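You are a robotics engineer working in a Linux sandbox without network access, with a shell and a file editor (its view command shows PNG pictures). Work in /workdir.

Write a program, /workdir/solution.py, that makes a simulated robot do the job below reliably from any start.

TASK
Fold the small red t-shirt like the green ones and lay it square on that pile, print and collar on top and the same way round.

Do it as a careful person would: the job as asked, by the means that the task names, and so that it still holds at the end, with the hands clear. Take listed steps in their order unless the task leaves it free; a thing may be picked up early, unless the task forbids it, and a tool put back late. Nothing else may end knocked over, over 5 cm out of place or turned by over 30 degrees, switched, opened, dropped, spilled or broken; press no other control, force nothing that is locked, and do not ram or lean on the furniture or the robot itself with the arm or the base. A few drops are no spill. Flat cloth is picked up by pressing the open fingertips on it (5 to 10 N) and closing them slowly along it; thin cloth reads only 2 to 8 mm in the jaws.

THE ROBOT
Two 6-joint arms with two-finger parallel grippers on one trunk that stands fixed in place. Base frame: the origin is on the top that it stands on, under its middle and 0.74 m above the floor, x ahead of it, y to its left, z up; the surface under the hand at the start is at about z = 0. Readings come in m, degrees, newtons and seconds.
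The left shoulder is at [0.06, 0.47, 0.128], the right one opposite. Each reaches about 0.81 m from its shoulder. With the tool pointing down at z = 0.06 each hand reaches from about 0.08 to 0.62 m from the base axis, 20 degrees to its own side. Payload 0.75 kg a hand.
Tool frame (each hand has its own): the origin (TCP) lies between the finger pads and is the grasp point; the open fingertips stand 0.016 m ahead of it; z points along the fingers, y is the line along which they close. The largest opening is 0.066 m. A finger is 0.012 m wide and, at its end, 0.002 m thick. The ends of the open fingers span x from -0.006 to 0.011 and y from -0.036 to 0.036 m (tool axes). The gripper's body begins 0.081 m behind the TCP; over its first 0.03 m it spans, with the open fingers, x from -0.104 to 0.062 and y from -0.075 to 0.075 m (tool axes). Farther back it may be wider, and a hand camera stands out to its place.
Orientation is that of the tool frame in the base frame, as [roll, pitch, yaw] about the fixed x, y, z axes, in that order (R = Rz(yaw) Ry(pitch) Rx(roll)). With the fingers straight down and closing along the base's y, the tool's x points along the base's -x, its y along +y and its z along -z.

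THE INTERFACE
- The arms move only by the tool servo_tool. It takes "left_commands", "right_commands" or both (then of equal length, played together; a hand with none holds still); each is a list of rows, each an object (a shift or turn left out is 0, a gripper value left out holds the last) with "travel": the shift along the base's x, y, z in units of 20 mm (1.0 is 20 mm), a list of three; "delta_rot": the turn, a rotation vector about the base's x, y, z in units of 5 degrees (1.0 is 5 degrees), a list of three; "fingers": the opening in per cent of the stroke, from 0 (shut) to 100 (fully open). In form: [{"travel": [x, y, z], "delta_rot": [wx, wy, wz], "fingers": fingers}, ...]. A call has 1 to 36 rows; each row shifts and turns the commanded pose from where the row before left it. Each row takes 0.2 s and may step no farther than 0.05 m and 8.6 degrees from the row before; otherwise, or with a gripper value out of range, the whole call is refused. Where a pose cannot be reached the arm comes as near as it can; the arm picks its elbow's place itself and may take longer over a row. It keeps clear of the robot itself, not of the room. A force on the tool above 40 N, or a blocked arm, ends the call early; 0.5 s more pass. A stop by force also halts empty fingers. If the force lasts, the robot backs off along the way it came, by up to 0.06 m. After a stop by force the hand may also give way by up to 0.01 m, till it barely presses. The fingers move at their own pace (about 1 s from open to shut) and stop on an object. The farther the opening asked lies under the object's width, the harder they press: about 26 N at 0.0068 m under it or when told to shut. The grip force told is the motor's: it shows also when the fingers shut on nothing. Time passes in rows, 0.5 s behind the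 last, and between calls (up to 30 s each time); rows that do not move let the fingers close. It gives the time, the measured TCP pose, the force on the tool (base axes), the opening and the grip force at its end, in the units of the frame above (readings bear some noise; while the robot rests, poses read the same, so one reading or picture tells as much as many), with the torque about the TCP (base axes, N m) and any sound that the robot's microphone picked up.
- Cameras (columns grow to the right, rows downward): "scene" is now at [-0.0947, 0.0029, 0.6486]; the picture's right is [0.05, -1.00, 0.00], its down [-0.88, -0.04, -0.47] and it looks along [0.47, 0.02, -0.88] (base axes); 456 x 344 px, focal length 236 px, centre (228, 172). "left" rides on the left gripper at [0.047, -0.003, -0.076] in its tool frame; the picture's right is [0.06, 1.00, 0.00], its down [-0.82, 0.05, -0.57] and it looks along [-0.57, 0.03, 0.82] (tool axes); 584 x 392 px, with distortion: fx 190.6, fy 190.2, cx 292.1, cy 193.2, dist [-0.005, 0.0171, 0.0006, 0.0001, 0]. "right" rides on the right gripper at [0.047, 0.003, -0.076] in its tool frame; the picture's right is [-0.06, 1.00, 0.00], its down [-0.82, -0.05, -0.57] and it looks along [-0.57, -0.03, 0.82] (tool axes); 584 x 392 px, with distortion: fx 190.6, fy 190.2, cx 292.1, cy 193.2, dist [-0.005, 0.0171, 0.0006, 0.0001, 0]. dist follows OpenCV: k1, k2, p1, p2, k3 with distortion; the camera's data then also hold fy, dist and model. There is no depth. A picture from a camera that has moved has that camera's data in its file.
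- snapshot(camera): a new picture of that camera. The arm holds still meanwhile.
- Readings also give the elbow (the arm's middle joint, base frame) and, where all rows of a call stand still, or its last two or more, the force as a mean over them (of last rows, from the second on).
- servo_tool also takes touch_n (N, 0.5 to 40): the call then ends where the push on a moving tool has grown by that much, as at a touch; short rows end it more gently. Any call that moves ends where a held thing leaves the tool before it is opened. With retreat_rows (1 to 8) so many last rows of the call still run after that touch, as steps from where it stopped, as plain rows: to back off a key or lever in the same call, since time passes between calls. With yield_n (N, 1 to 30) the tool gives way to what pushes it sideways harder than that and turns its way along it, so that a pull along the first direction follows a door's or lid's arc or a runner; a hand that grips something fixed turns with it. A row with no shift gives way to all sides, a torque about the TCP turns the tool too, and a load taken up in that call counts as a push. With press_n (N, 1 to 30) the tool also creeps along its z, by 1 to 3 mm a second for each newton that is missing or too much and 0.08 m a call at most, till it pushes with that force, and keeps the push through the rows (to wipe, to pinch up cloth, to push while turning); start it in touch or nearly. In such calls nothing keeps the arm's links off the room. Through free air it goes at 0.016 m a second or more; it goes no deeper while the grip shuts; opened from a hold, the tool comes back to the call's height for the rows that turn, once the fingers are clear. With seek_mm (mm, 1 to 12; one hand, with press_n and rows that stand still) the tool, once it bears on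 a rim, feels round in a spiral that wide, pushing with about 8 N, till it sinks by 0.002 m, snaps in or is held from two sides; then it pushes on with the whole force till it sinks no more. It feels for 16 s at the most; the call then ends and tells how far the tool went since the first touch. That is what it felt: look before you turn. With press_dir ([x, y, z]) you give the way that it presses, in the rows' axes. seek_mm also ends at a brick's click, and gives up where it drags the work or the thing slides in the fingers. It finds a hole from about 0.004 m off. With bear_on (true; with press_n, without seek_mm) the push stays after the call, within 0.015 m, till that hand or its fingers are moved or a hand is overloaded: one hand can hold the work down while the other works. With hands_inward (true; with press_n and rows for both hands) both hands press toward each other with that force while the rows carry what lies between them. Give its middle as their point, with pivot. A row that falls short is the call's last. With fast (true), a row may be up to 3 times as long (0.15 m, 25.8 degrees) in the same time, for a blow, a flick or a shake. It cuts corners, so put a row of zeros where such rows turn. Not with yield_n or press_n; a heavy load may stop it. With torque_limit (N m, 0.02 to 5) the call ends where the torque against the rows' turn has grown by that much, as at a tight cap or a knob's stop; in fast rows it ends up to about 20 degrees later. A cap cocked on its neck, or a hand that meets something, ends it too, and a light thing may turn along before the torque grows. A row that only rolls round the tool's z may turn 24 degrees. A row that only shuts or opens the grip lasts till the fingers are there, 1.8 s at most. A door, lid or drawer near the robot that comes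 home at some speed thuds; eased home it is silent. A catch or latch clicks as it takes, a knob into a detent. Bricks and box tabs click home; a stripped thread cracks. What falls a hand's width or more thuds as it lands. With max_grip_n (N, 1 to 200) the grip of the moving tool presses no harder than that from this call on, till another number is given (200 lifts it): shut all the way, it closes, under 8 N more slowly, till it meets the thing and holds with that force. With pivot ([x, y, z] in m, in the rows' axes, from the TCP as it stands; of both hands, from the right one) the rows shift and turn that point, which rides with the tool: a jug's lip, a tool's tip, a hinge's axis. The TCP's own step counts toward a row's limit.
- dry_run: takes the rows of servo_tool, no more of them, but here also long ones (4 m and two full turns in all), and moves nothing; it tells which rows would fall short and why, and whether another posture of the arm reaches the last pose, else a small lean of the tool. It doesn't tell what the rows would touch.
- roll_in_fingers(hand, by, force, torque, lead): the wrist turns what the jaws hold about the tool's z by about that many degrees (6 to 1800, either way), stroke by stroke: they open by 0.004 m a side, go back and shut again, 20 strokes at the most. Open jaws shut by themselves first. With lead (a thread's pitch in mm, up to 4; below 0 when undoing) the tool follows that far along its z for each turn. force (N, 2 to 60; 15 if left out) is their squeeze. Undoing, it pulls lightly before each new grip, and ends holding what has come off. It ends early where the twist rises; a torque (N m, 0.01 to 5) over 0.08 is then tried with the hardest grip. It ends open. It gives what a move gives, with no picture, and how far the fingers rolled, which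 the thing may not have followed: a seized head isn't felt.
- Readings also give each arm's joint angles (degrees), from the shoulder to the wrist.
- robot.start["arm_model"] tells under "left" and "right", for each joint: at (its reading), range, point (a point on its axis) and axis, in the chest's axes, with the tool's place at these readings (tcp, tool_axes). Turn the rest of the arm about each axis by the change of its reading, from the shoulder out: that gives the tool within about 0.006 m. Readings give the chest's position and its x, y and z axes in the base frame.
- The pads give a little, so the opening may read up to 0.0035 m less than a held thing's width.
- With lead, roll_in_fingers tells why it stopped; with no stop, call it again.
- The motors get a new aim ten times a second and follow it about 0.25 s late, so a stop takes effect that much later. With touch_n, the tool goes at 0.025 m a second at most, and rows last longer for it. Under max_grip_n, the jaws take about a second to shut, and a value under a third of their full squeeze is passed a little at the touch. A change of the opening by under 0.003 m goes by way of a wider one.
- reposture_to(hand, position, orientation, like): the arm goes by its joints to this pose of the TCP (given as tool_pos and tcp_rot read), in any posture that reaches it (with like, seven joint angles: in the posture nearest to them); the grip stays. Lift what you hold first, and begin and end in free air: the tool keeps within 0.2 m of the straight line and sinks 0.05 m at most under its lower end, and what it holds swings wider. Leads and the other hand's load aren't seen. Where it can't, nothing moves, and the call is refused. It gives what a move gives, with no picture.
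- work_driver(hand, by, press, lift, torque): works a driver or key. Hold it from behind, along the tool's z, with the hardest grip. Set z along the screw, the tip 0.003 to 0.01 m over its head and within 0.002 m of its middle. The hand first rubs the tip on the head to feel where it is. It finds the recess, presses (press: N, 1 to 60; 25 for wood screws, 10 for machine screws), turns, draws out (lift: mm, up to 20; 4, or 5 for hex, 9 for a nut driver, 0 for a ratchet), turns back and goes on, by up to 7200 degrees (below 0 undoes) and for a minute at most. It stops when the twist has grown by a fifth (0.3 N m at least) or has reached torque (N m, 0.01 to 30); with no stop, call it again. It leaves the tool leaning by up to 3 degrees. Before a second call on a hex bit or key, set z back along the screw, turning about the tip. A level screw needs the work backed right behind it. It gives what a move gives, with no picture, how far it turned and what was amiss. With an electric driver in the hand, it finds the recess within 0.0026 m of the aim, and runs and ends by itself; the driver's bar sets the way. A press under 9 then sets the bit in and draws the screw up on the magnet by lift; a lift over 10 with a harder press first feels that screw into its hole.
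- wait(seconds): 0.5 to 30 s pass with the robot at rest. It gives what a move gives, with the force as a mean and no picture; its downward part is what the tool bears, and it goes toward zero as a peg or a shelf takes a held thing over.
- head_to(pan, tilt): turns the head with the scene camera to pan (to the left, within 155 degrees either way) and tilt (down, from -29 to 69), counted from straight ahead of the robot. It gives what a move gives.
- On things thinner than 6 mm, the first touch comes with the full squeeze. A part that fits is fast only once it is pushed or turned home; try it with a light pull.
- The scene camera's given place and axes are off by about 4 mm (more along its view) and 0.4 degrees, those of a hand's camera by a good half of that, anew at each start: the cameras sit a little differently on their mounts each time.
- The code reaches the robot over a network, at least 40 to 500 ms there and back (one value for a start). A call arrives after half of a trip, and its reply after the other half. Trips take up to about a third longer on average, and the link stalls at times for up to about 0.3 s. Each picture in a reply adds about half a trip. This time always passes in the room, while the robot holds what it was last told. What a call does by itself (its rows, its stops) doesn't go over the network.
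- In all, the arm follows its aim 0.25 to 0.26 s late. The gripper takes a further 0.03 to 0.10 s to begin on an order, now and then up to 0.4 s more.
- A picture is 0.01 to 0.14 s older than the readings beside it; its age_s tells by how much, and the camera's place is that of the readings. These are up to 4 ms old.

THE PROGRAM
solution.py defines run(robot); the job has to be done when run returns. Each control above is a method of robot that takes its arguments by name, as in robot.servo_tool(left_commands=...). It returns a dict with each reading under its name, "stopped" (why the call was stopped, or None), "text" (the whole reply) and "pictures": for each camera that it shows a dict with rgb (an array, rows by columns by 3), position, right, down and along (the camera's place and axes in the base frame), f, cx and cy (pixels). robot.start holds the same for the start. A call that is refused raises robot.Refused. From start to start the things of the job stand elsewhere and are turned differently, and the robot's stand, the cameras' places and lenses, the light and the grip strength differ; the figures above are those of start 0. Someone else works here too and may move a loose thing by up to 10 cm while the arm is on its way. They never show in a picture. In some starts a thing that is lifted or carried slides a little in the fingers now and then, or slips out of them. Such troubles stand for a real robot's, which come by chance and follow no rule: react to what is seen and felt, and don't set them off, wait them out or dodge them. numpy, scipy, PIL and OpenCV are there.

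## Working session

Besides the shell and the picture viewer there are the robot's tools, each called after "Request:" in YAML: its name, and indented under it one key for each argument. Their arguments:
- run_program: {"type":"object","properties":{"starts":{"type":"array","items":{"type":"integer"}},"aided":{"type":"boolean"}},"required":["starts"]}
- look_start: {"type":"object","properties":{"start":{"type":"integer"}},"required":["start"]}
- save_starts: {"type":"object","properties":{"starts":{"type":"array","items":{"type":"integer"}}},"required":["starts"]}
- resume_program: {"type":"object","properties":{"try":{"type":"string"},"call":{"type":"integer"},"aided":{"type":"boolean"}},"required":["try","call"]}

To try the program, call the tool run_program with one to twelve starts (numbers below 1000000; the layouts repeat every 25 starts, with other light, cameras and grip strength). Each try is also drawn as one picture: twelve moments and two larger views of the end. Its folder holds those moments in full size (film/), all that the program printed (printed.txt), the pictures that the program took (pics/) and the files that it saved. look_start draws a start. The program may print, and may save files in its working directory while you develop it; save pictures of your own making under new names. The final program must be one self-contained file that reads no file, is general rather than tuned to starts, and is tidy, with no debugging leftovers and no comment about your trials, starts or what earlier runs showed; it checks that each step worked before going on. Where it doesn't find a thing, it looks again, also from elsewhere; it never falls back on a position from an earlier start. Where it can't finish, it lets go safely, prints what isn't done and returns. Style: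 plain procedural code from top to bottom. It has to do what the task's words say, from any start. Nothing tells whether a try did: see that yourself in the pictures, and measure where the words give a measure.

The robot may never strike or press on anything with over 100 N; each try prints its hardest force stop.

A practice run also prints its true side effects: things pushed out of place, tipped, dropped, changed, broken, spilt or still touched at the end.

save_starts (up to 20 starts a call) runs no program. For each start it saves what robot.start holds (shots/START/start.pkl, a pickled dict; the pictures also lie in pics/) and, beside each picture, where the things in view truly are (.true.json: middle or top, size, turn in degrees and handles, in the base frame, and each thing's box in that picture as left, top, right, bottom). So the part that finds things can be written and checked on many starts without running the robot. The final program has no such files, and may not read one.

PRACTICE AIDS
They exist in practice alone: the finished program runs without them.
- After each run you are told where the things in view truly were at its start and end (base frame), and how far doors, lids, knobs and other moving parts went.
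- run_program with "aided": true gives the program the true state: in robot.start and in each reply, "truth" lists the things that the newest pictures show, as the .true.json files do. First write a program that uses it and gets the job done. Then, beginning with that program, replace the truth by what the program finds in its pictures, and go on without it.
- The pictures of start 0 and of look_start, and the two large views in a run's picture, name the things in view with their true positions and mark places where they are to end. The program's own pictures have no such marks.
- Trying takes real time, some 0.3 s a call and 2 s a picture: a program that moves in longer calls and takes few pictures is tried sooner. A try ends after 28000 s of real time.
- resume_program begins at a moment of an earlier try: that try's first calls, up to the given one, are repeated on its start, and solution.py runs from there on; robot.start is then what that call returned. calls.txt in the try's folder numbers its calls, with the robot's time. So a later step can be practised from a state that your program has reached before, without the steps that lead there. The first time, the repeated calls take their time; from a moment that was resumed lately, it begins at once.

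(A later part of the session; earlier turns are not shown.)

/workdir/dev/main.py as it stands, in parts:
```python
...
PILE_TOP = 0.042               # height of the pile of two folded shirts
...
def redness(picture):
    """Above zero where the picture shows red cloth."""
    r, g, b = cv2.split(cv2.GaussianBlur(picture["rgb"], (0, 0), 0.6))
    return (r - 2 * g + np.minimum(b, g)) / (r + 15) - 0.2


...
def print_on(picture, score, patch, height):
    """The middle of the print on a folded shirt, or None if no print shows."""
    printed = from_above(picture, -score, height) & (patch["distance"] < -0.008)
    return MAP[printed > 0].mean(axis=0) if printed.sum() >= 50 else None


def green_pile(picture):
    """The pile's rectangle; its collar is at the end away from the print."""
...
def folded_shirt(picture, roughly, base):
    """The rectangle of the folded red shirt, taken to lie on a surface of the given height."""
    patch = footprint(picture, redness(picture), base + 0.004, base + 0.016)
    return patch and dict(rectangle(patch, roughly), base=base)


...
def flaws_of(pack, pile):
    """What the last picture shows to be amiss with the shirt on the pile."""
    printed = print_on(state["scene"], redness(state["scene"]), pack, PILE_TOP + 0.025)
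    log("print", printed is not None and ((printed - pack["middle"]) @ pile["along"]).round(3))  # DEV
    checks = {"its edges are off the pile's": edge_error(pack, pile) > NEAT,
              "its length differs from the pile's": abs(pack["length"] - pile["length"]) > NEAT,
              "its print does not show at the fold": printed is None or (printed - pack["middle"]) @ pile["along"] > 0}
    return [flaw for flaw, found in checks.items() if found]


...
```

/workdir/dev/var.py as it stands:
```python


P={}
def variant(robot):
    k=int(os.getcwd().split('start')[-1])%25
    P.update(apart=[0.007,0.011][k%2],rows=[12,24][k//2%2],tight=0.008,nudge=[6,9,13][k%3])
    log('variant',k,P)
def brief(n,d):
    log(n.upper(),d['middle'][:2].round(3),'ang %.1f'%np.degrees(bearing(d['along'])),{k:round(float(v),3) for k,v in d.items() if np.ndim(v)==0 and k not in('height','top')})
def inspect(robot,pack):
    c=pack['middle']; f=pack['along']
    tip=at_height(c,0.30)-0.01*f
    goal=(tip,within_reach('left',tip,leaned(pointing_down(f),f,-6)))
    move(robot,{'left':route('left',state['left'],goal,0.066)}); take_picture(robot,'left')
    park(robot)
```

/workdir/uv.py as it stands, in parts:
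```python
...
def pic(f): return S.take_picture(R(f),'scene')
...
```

View /workdir/pics/m.png

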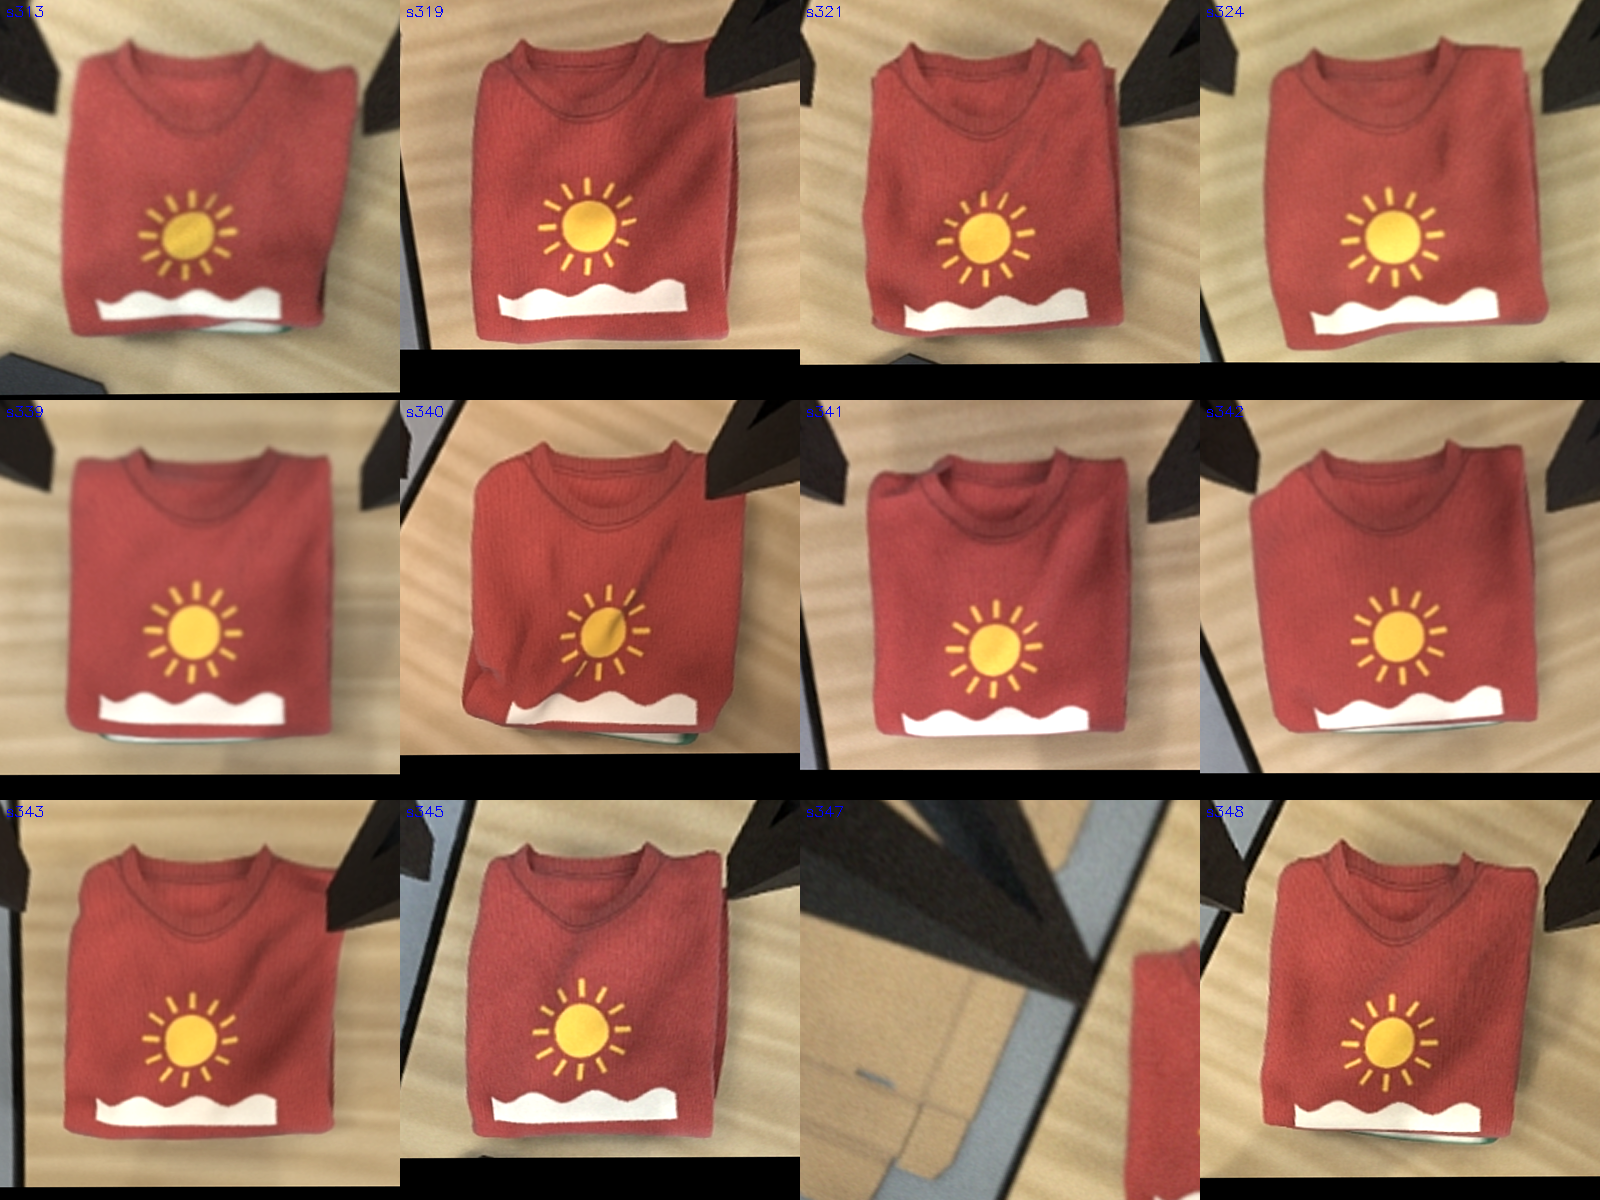

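```bash
cd /workdir && cat uv.py; python3 uv.py 4 040; grep -H -E "^(print|PINCH|HELD|off|end)" runs/040_start*/log.txt | sed 's/runs.040_start//; s/.log.txt//' | awk -F: '{a[$1]=a[$1]" | "$2} END{for(k in a) print k, a[k]}' | sort
```

```text
import sys,glob,json,numpy as np,cv2,rect,re,os
# end views of runs made with the final build
src=''.join(l for l in open('dev/main.py') if not l.rstrip().endswith('# DEV'))
import types; S=types.ModuleType('S'); exec(src,S.__dict__)
class R:
    def __init__(s,f): s.f=f
    def snapshot(s,camera):
        j=json.load(open(s.f.replace('.png','.json')))
        p={k:(np.array(v) if isinstance(v,list) else v) for k,v in j.items()}
        p['rgb']=cv2.imread(s.f)[:,:,::-1]
        return {'pictures':{camera:p}}
def pic(f): return S.take_picture(R(f),'scene')
if __name__=='__main__':
    cols=int(sys.argv[1]); ims=[]
    for d in sorted(glob.glob('runs/%s_start*'%sys.argv[2]),key=lambda d:int(d.split('start')[1])):
        fs=sorted(glob.glob(d+'/pics/*_scene.png'))
        pile=next(g for g in (S.green_pile(pic(f)) for f in fs[1:]) if g)
        p=pic(fs[-1]); pack=S.folded_shirt(p,pile['along'],S.PILE_TOP)
        sh=S.shift_onto(pack,pile)
        print(d[5:],'along %d across %d ang %.1f | L %d/%d W %d/%d'%(-1000*sh@pile['along'],-1000*sh@pile['across'],-np.degrees(sh[2]),1000*pack['length'],1000*pile['length'],1000*pack['width'],1000*pile['width']),open(d+'/printed.txt').read().strip())
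        u=np.linspace(0.175,-0.175,350); V,U=np.meshgrid(u[10:-10],u)
        P=pile['middle']+U[...,None]*pile['along']+V[...,None]*pile['across']; P[...,2]=0.05
        uv=rect.project(p,P).astype(np.float32)
        im=cv2.remap(p['rgb'],uv[...,0],uv[...,1],cv2.INTER_CUBIC).clip(0,255)
        im=(255*(im/im.max())**0.75).astype(np.uint8)[:,:,::-1].copy()
        cv2.rectangle(im,(165-95,175-115),(165+95,175+115),(255,255,255),1)
        cv2.putText(im,d.split('start')[1],(4,16),0,0.6,(255,255,255),2); ims.append(im)
    while len(ims)%cols: ims.append(np.zeros_like(ims[0]))
    cv2.imwrite('pics/m.png',np.vstack([np.hstack(ims[i:i+cols]) for i in range(0,len(ims),cols)]))
040_start313 along 2 across 2 ang 0.7 | L 220/209 W 204/174 The shirt lies folded on the pile.
040_start319 along 1 across 0 ang -0.1 | L 232/211 W 204/180 The shirt lies folded on the pile.
040_start321 along 4 across 3 ang 0.1 | L 223/209 W 197/176 The shirt lies folded on the pile.
040_start324 along -5 across -5 ang -2.9 | L 224/210 W 216/180 The shirt lies folded on the pile.
040_start339 along -1 across 1 ang -0.3 | L 216/213 W 205/179 The shirt lies folded on the pile.
040_start340 along 4 across 7 ang 5.2 | L 215/209 W 199/179 The shirt lies folded on the pile.
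040_start341 along 4 across 6 ang 0.2 | L 207/206 W 204/176 The shirt lies folded on the pile.
040_start342 along 4 across 8 ang -2.7 | L 224/207 W 208/176 The shirt lies folded on the pile.
040_start343 along 0 across 2 ang -0.4 | L 215/211 W 216/176 The shirt lies folded on the pile.
040_start345 along 5 across 7 ang 2.1 | L 220/211 W 200/177 The shirt lies folded on the pile.
040_start347 along 5 across 5 ang 0.3 | L 211/206 W 201/175 The shirt lies folded on the pile.
040_start348 along 9 across 11 ang 4.1 | L 218/208 W 202/176 The shirt lies folded on the pile, but its print does not show at the fold.
313  | PINCH [2.7, 2.5] of [50, 39] 0 | PINCH [5.7, 2.7] of [48, 38] 0 | PINCH [2.2, 7.3] of [45, 49] 0 | PINCH [6.7] of [52] 0 | off [-0.002 -0.004 -0.013] 0.004 | print -0.027
319  | PINCH [2.6, 2.4] of [47, 40] 0 | PINCH [5.1, 4.1] of [47, 39] 0 | PINCH [2.6, 3.7] of [48, 44] 0 | PINCH [8.0] of [41] 0 | off [-0.001 -0.001  0.002] 0.001 | print -0.023
321  | PINCH [2.0, 2.2] of [48, 38] 0 | PINCH [2.3, 2.1] of [46, 41] 0 | PINCH [4.8, 3.2] of [44, 43] 0 | PINCH [7.5] of [40] 0 | off [-0.003 -0.005 -0.009] 0.005 | print -0.012
324  | PINCH [5.5, 3.3] of [49, 40] 0 | PINCH [2.2, 2.4] of [48, 38] 0 | PINCH [2.0, 6.7] of [45, 45] 0 | PINCH [7.3] of [39] 0 | off [0.008 0.003 0.047] 0.01 | print -0.042
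339  | PINCH [4.9, 2.3] of [50, 38] 0 | PINCH [2.3, 2.3] of [47, 40] 0 | PINCH [4.6, 6.8] of [44, 44] 0 | PINCH [8.0] of [47] 0 | off [ 0.001 -0.001  0.01 ] 0.002 | print -0.031
340  | PINCH [5.7, 2.6] of [49, 38] 0 | PINCH [2.3, 2.3] of [46, 40] 0 | PINCH [2.1, 5.2] of [48, 44] 0 | PINCH [6.5] of [38] 0 | off [-0.002 -0.008 -0.089] 0.014 | print -0.016
341  | PINCH [2.4, 2.2] of [49, 41] 0 | PINCH [2.2, 2.7] of [43, 38] 0 | PINCH [5.3, 6.2] of [46, 43] 0 | PINCH [6.6] of [44] 0 | off [-0.006 -0.006 -0.003] 0.007 | print -0.031
342  | PINCH [2.5, 2.5] of [49, 40] 0 | PINCH [5.7, 2.5] of [50, 40] 0 | PINCH [3.5, 6.0] of [47, 44] 0 | PINCH [7.3] of [40] 0 | off [-0.007 -0.006  0.048] 0.012 | print -0.026
343  | PINCH [2.3, 2.0] of [50, 38] 0 | PINCH [2.3, 3.6] of [47, 39] 0 | PINCH [5.3, 8.3] of [44, 51] 0 | PINCH [6.9] of [41] 0 | off [-0.001 -0.002  0.004] 0.002 | print -0.03
345  | PINCH [2.3, 2.3] of [47, 40] 0 | PINCH [3.1, 2.3] of [46, 40] 0 | PINCH [2.0, 3.1] of [46, 42] 0 | PINCH [6.2] of [37] 0 | off [-0.005 -0.008 -0.03 ] 0.009 | print -0.023
347  | PINCH [2.6, 2.1] of [50, 40] 0 | PINCH [2.3, 2.3] of [47, 39] 0 | PINCH [5.2, 5.7] of [43, 45] 0 | PINCH [6.5] of [39] 0 | off [-0.003 -0.007 -0.006] 0.006 | print -0.007
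348  | PINCH [2.7, 2.3] of [47, 38] 0 | PINCH [2.3, 2.3] of [50, 40] 0 | PINCH [1.9, 4.2] of [45, 43] 0 | PINCH [7.2] of [40] 0 | off [-0.006 -0.013 -0.072] 0.017 | print 0.002
```

View /workdir/pics/m.png

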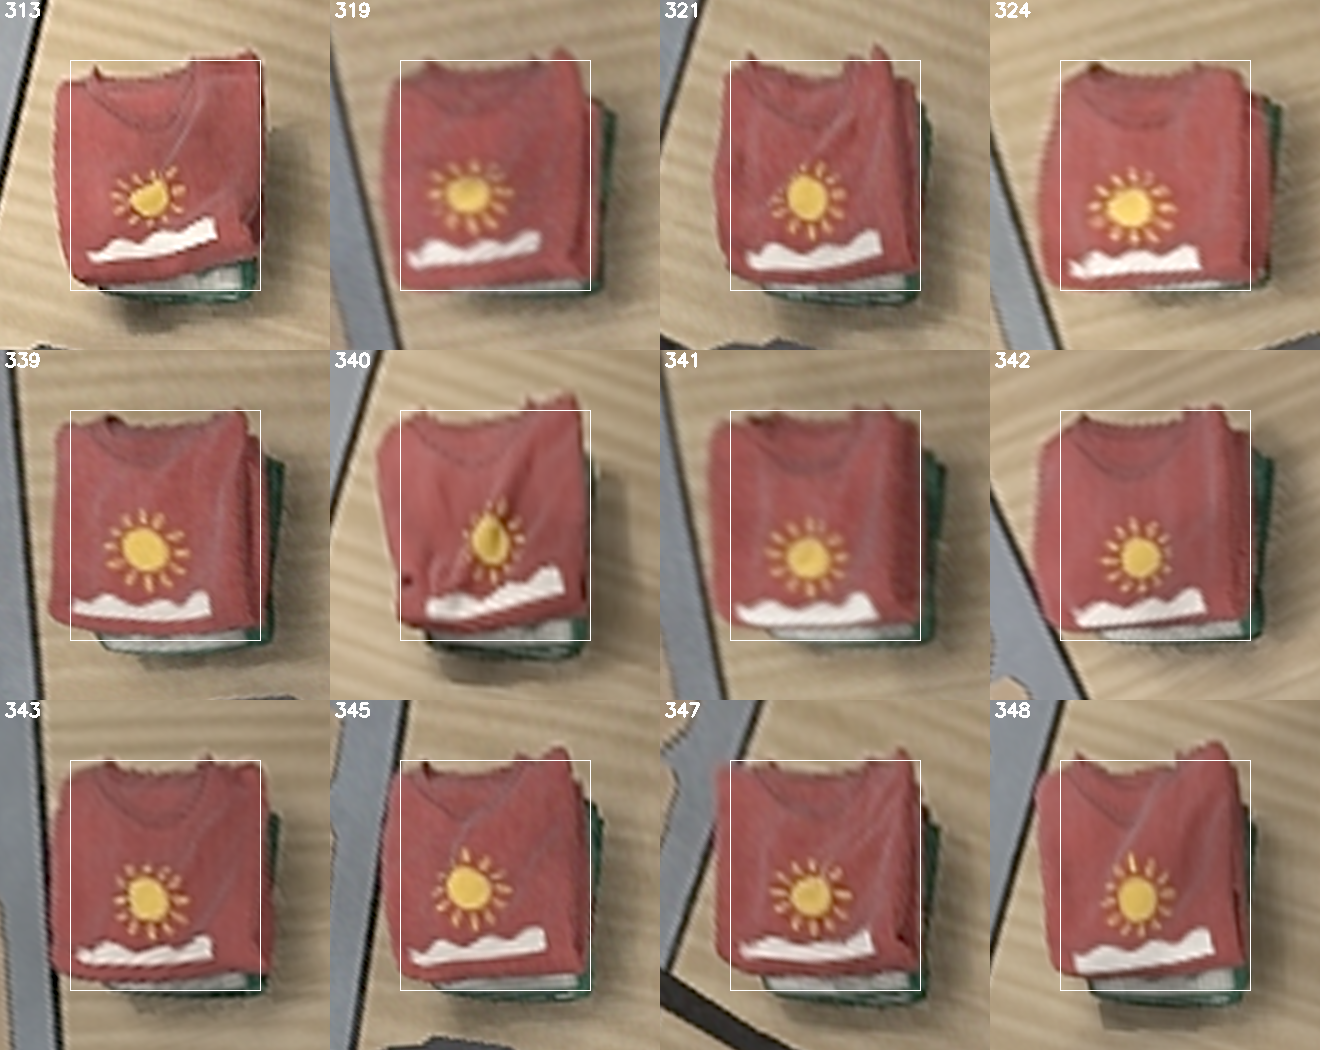

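```bash
cd /workdir && cat > pr.py <<'E'
import glob,numpy as np,cv2
from uv import S,pic
res=[]
for d in sorted(glob.glob('runs/03[3-9]_start*')+glob.glob('runs/040_start*')):
    fs=sorted(glob.glob(d+'/pics/*_scene.png'))
    if len(fs)<15 or 'lies folded' not in open(d+'/printed.txt').read(): continue
    pile=next(g for g in (S.green_pile(pic(f)) for f in fs[1:]) if g)
    p=pic(fs[-1]); pack=S.folded_shirt(p,pile['along'],S.PILE_TOP)
    row=[]
    for h in (0.025,0.016,0.01):
        c=S.print_on(p,S.redness(p),pack,S.PILE_TOP+h)
        row.append(1000*(c-pack['middle'])@pile['along'])
    res.append(row)
res=np.array(res); print(len(res),res.mean(0).round(),res.max(0).round(),res.min(0).round())
E
python3 pr.py; cat runs/033_start18/printed.txt; cat build.sh; cat dev/*.py | grep -n "def variant" 
```

```text
34 [-21. -47. -53.] [  8. -27. -33.] [-42. -60. -63.]
Not done: laying it on the pile (the folded shirt does not come onto the pile).
cat dev/main.py dev/var.py dev/dbg.py > solution.py; python3 -m py_compile solution.py && echo built; date
12529:def variant(robot):
```

```bash
cd /workdir && python3 - <<'E'
s=open('dev/main.py').read()
s=s.replace('pack, PILE_TOP + 0.025)','pack, pack["height"])')
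open('dev/main.py','w').write(s)
E
cat > final.sh <<'E'
grep -v '# DEV$' dev/main.py > solution.py; python3 -m py_compile solution.py && echo built
awk 'length>120{print "LONG",NR}' solution.py; grep -nE '\b(log|brief|inspect|variant)\(|DEV|open\(' solution.py; python3 -m pyflakes solution.py 2>&1 | head; wc -l solution.py; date
E
sh final.sh
```

```text
built
python3.13: No module named pyflakes
945 solution.py
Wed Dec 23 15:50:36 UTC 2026
```

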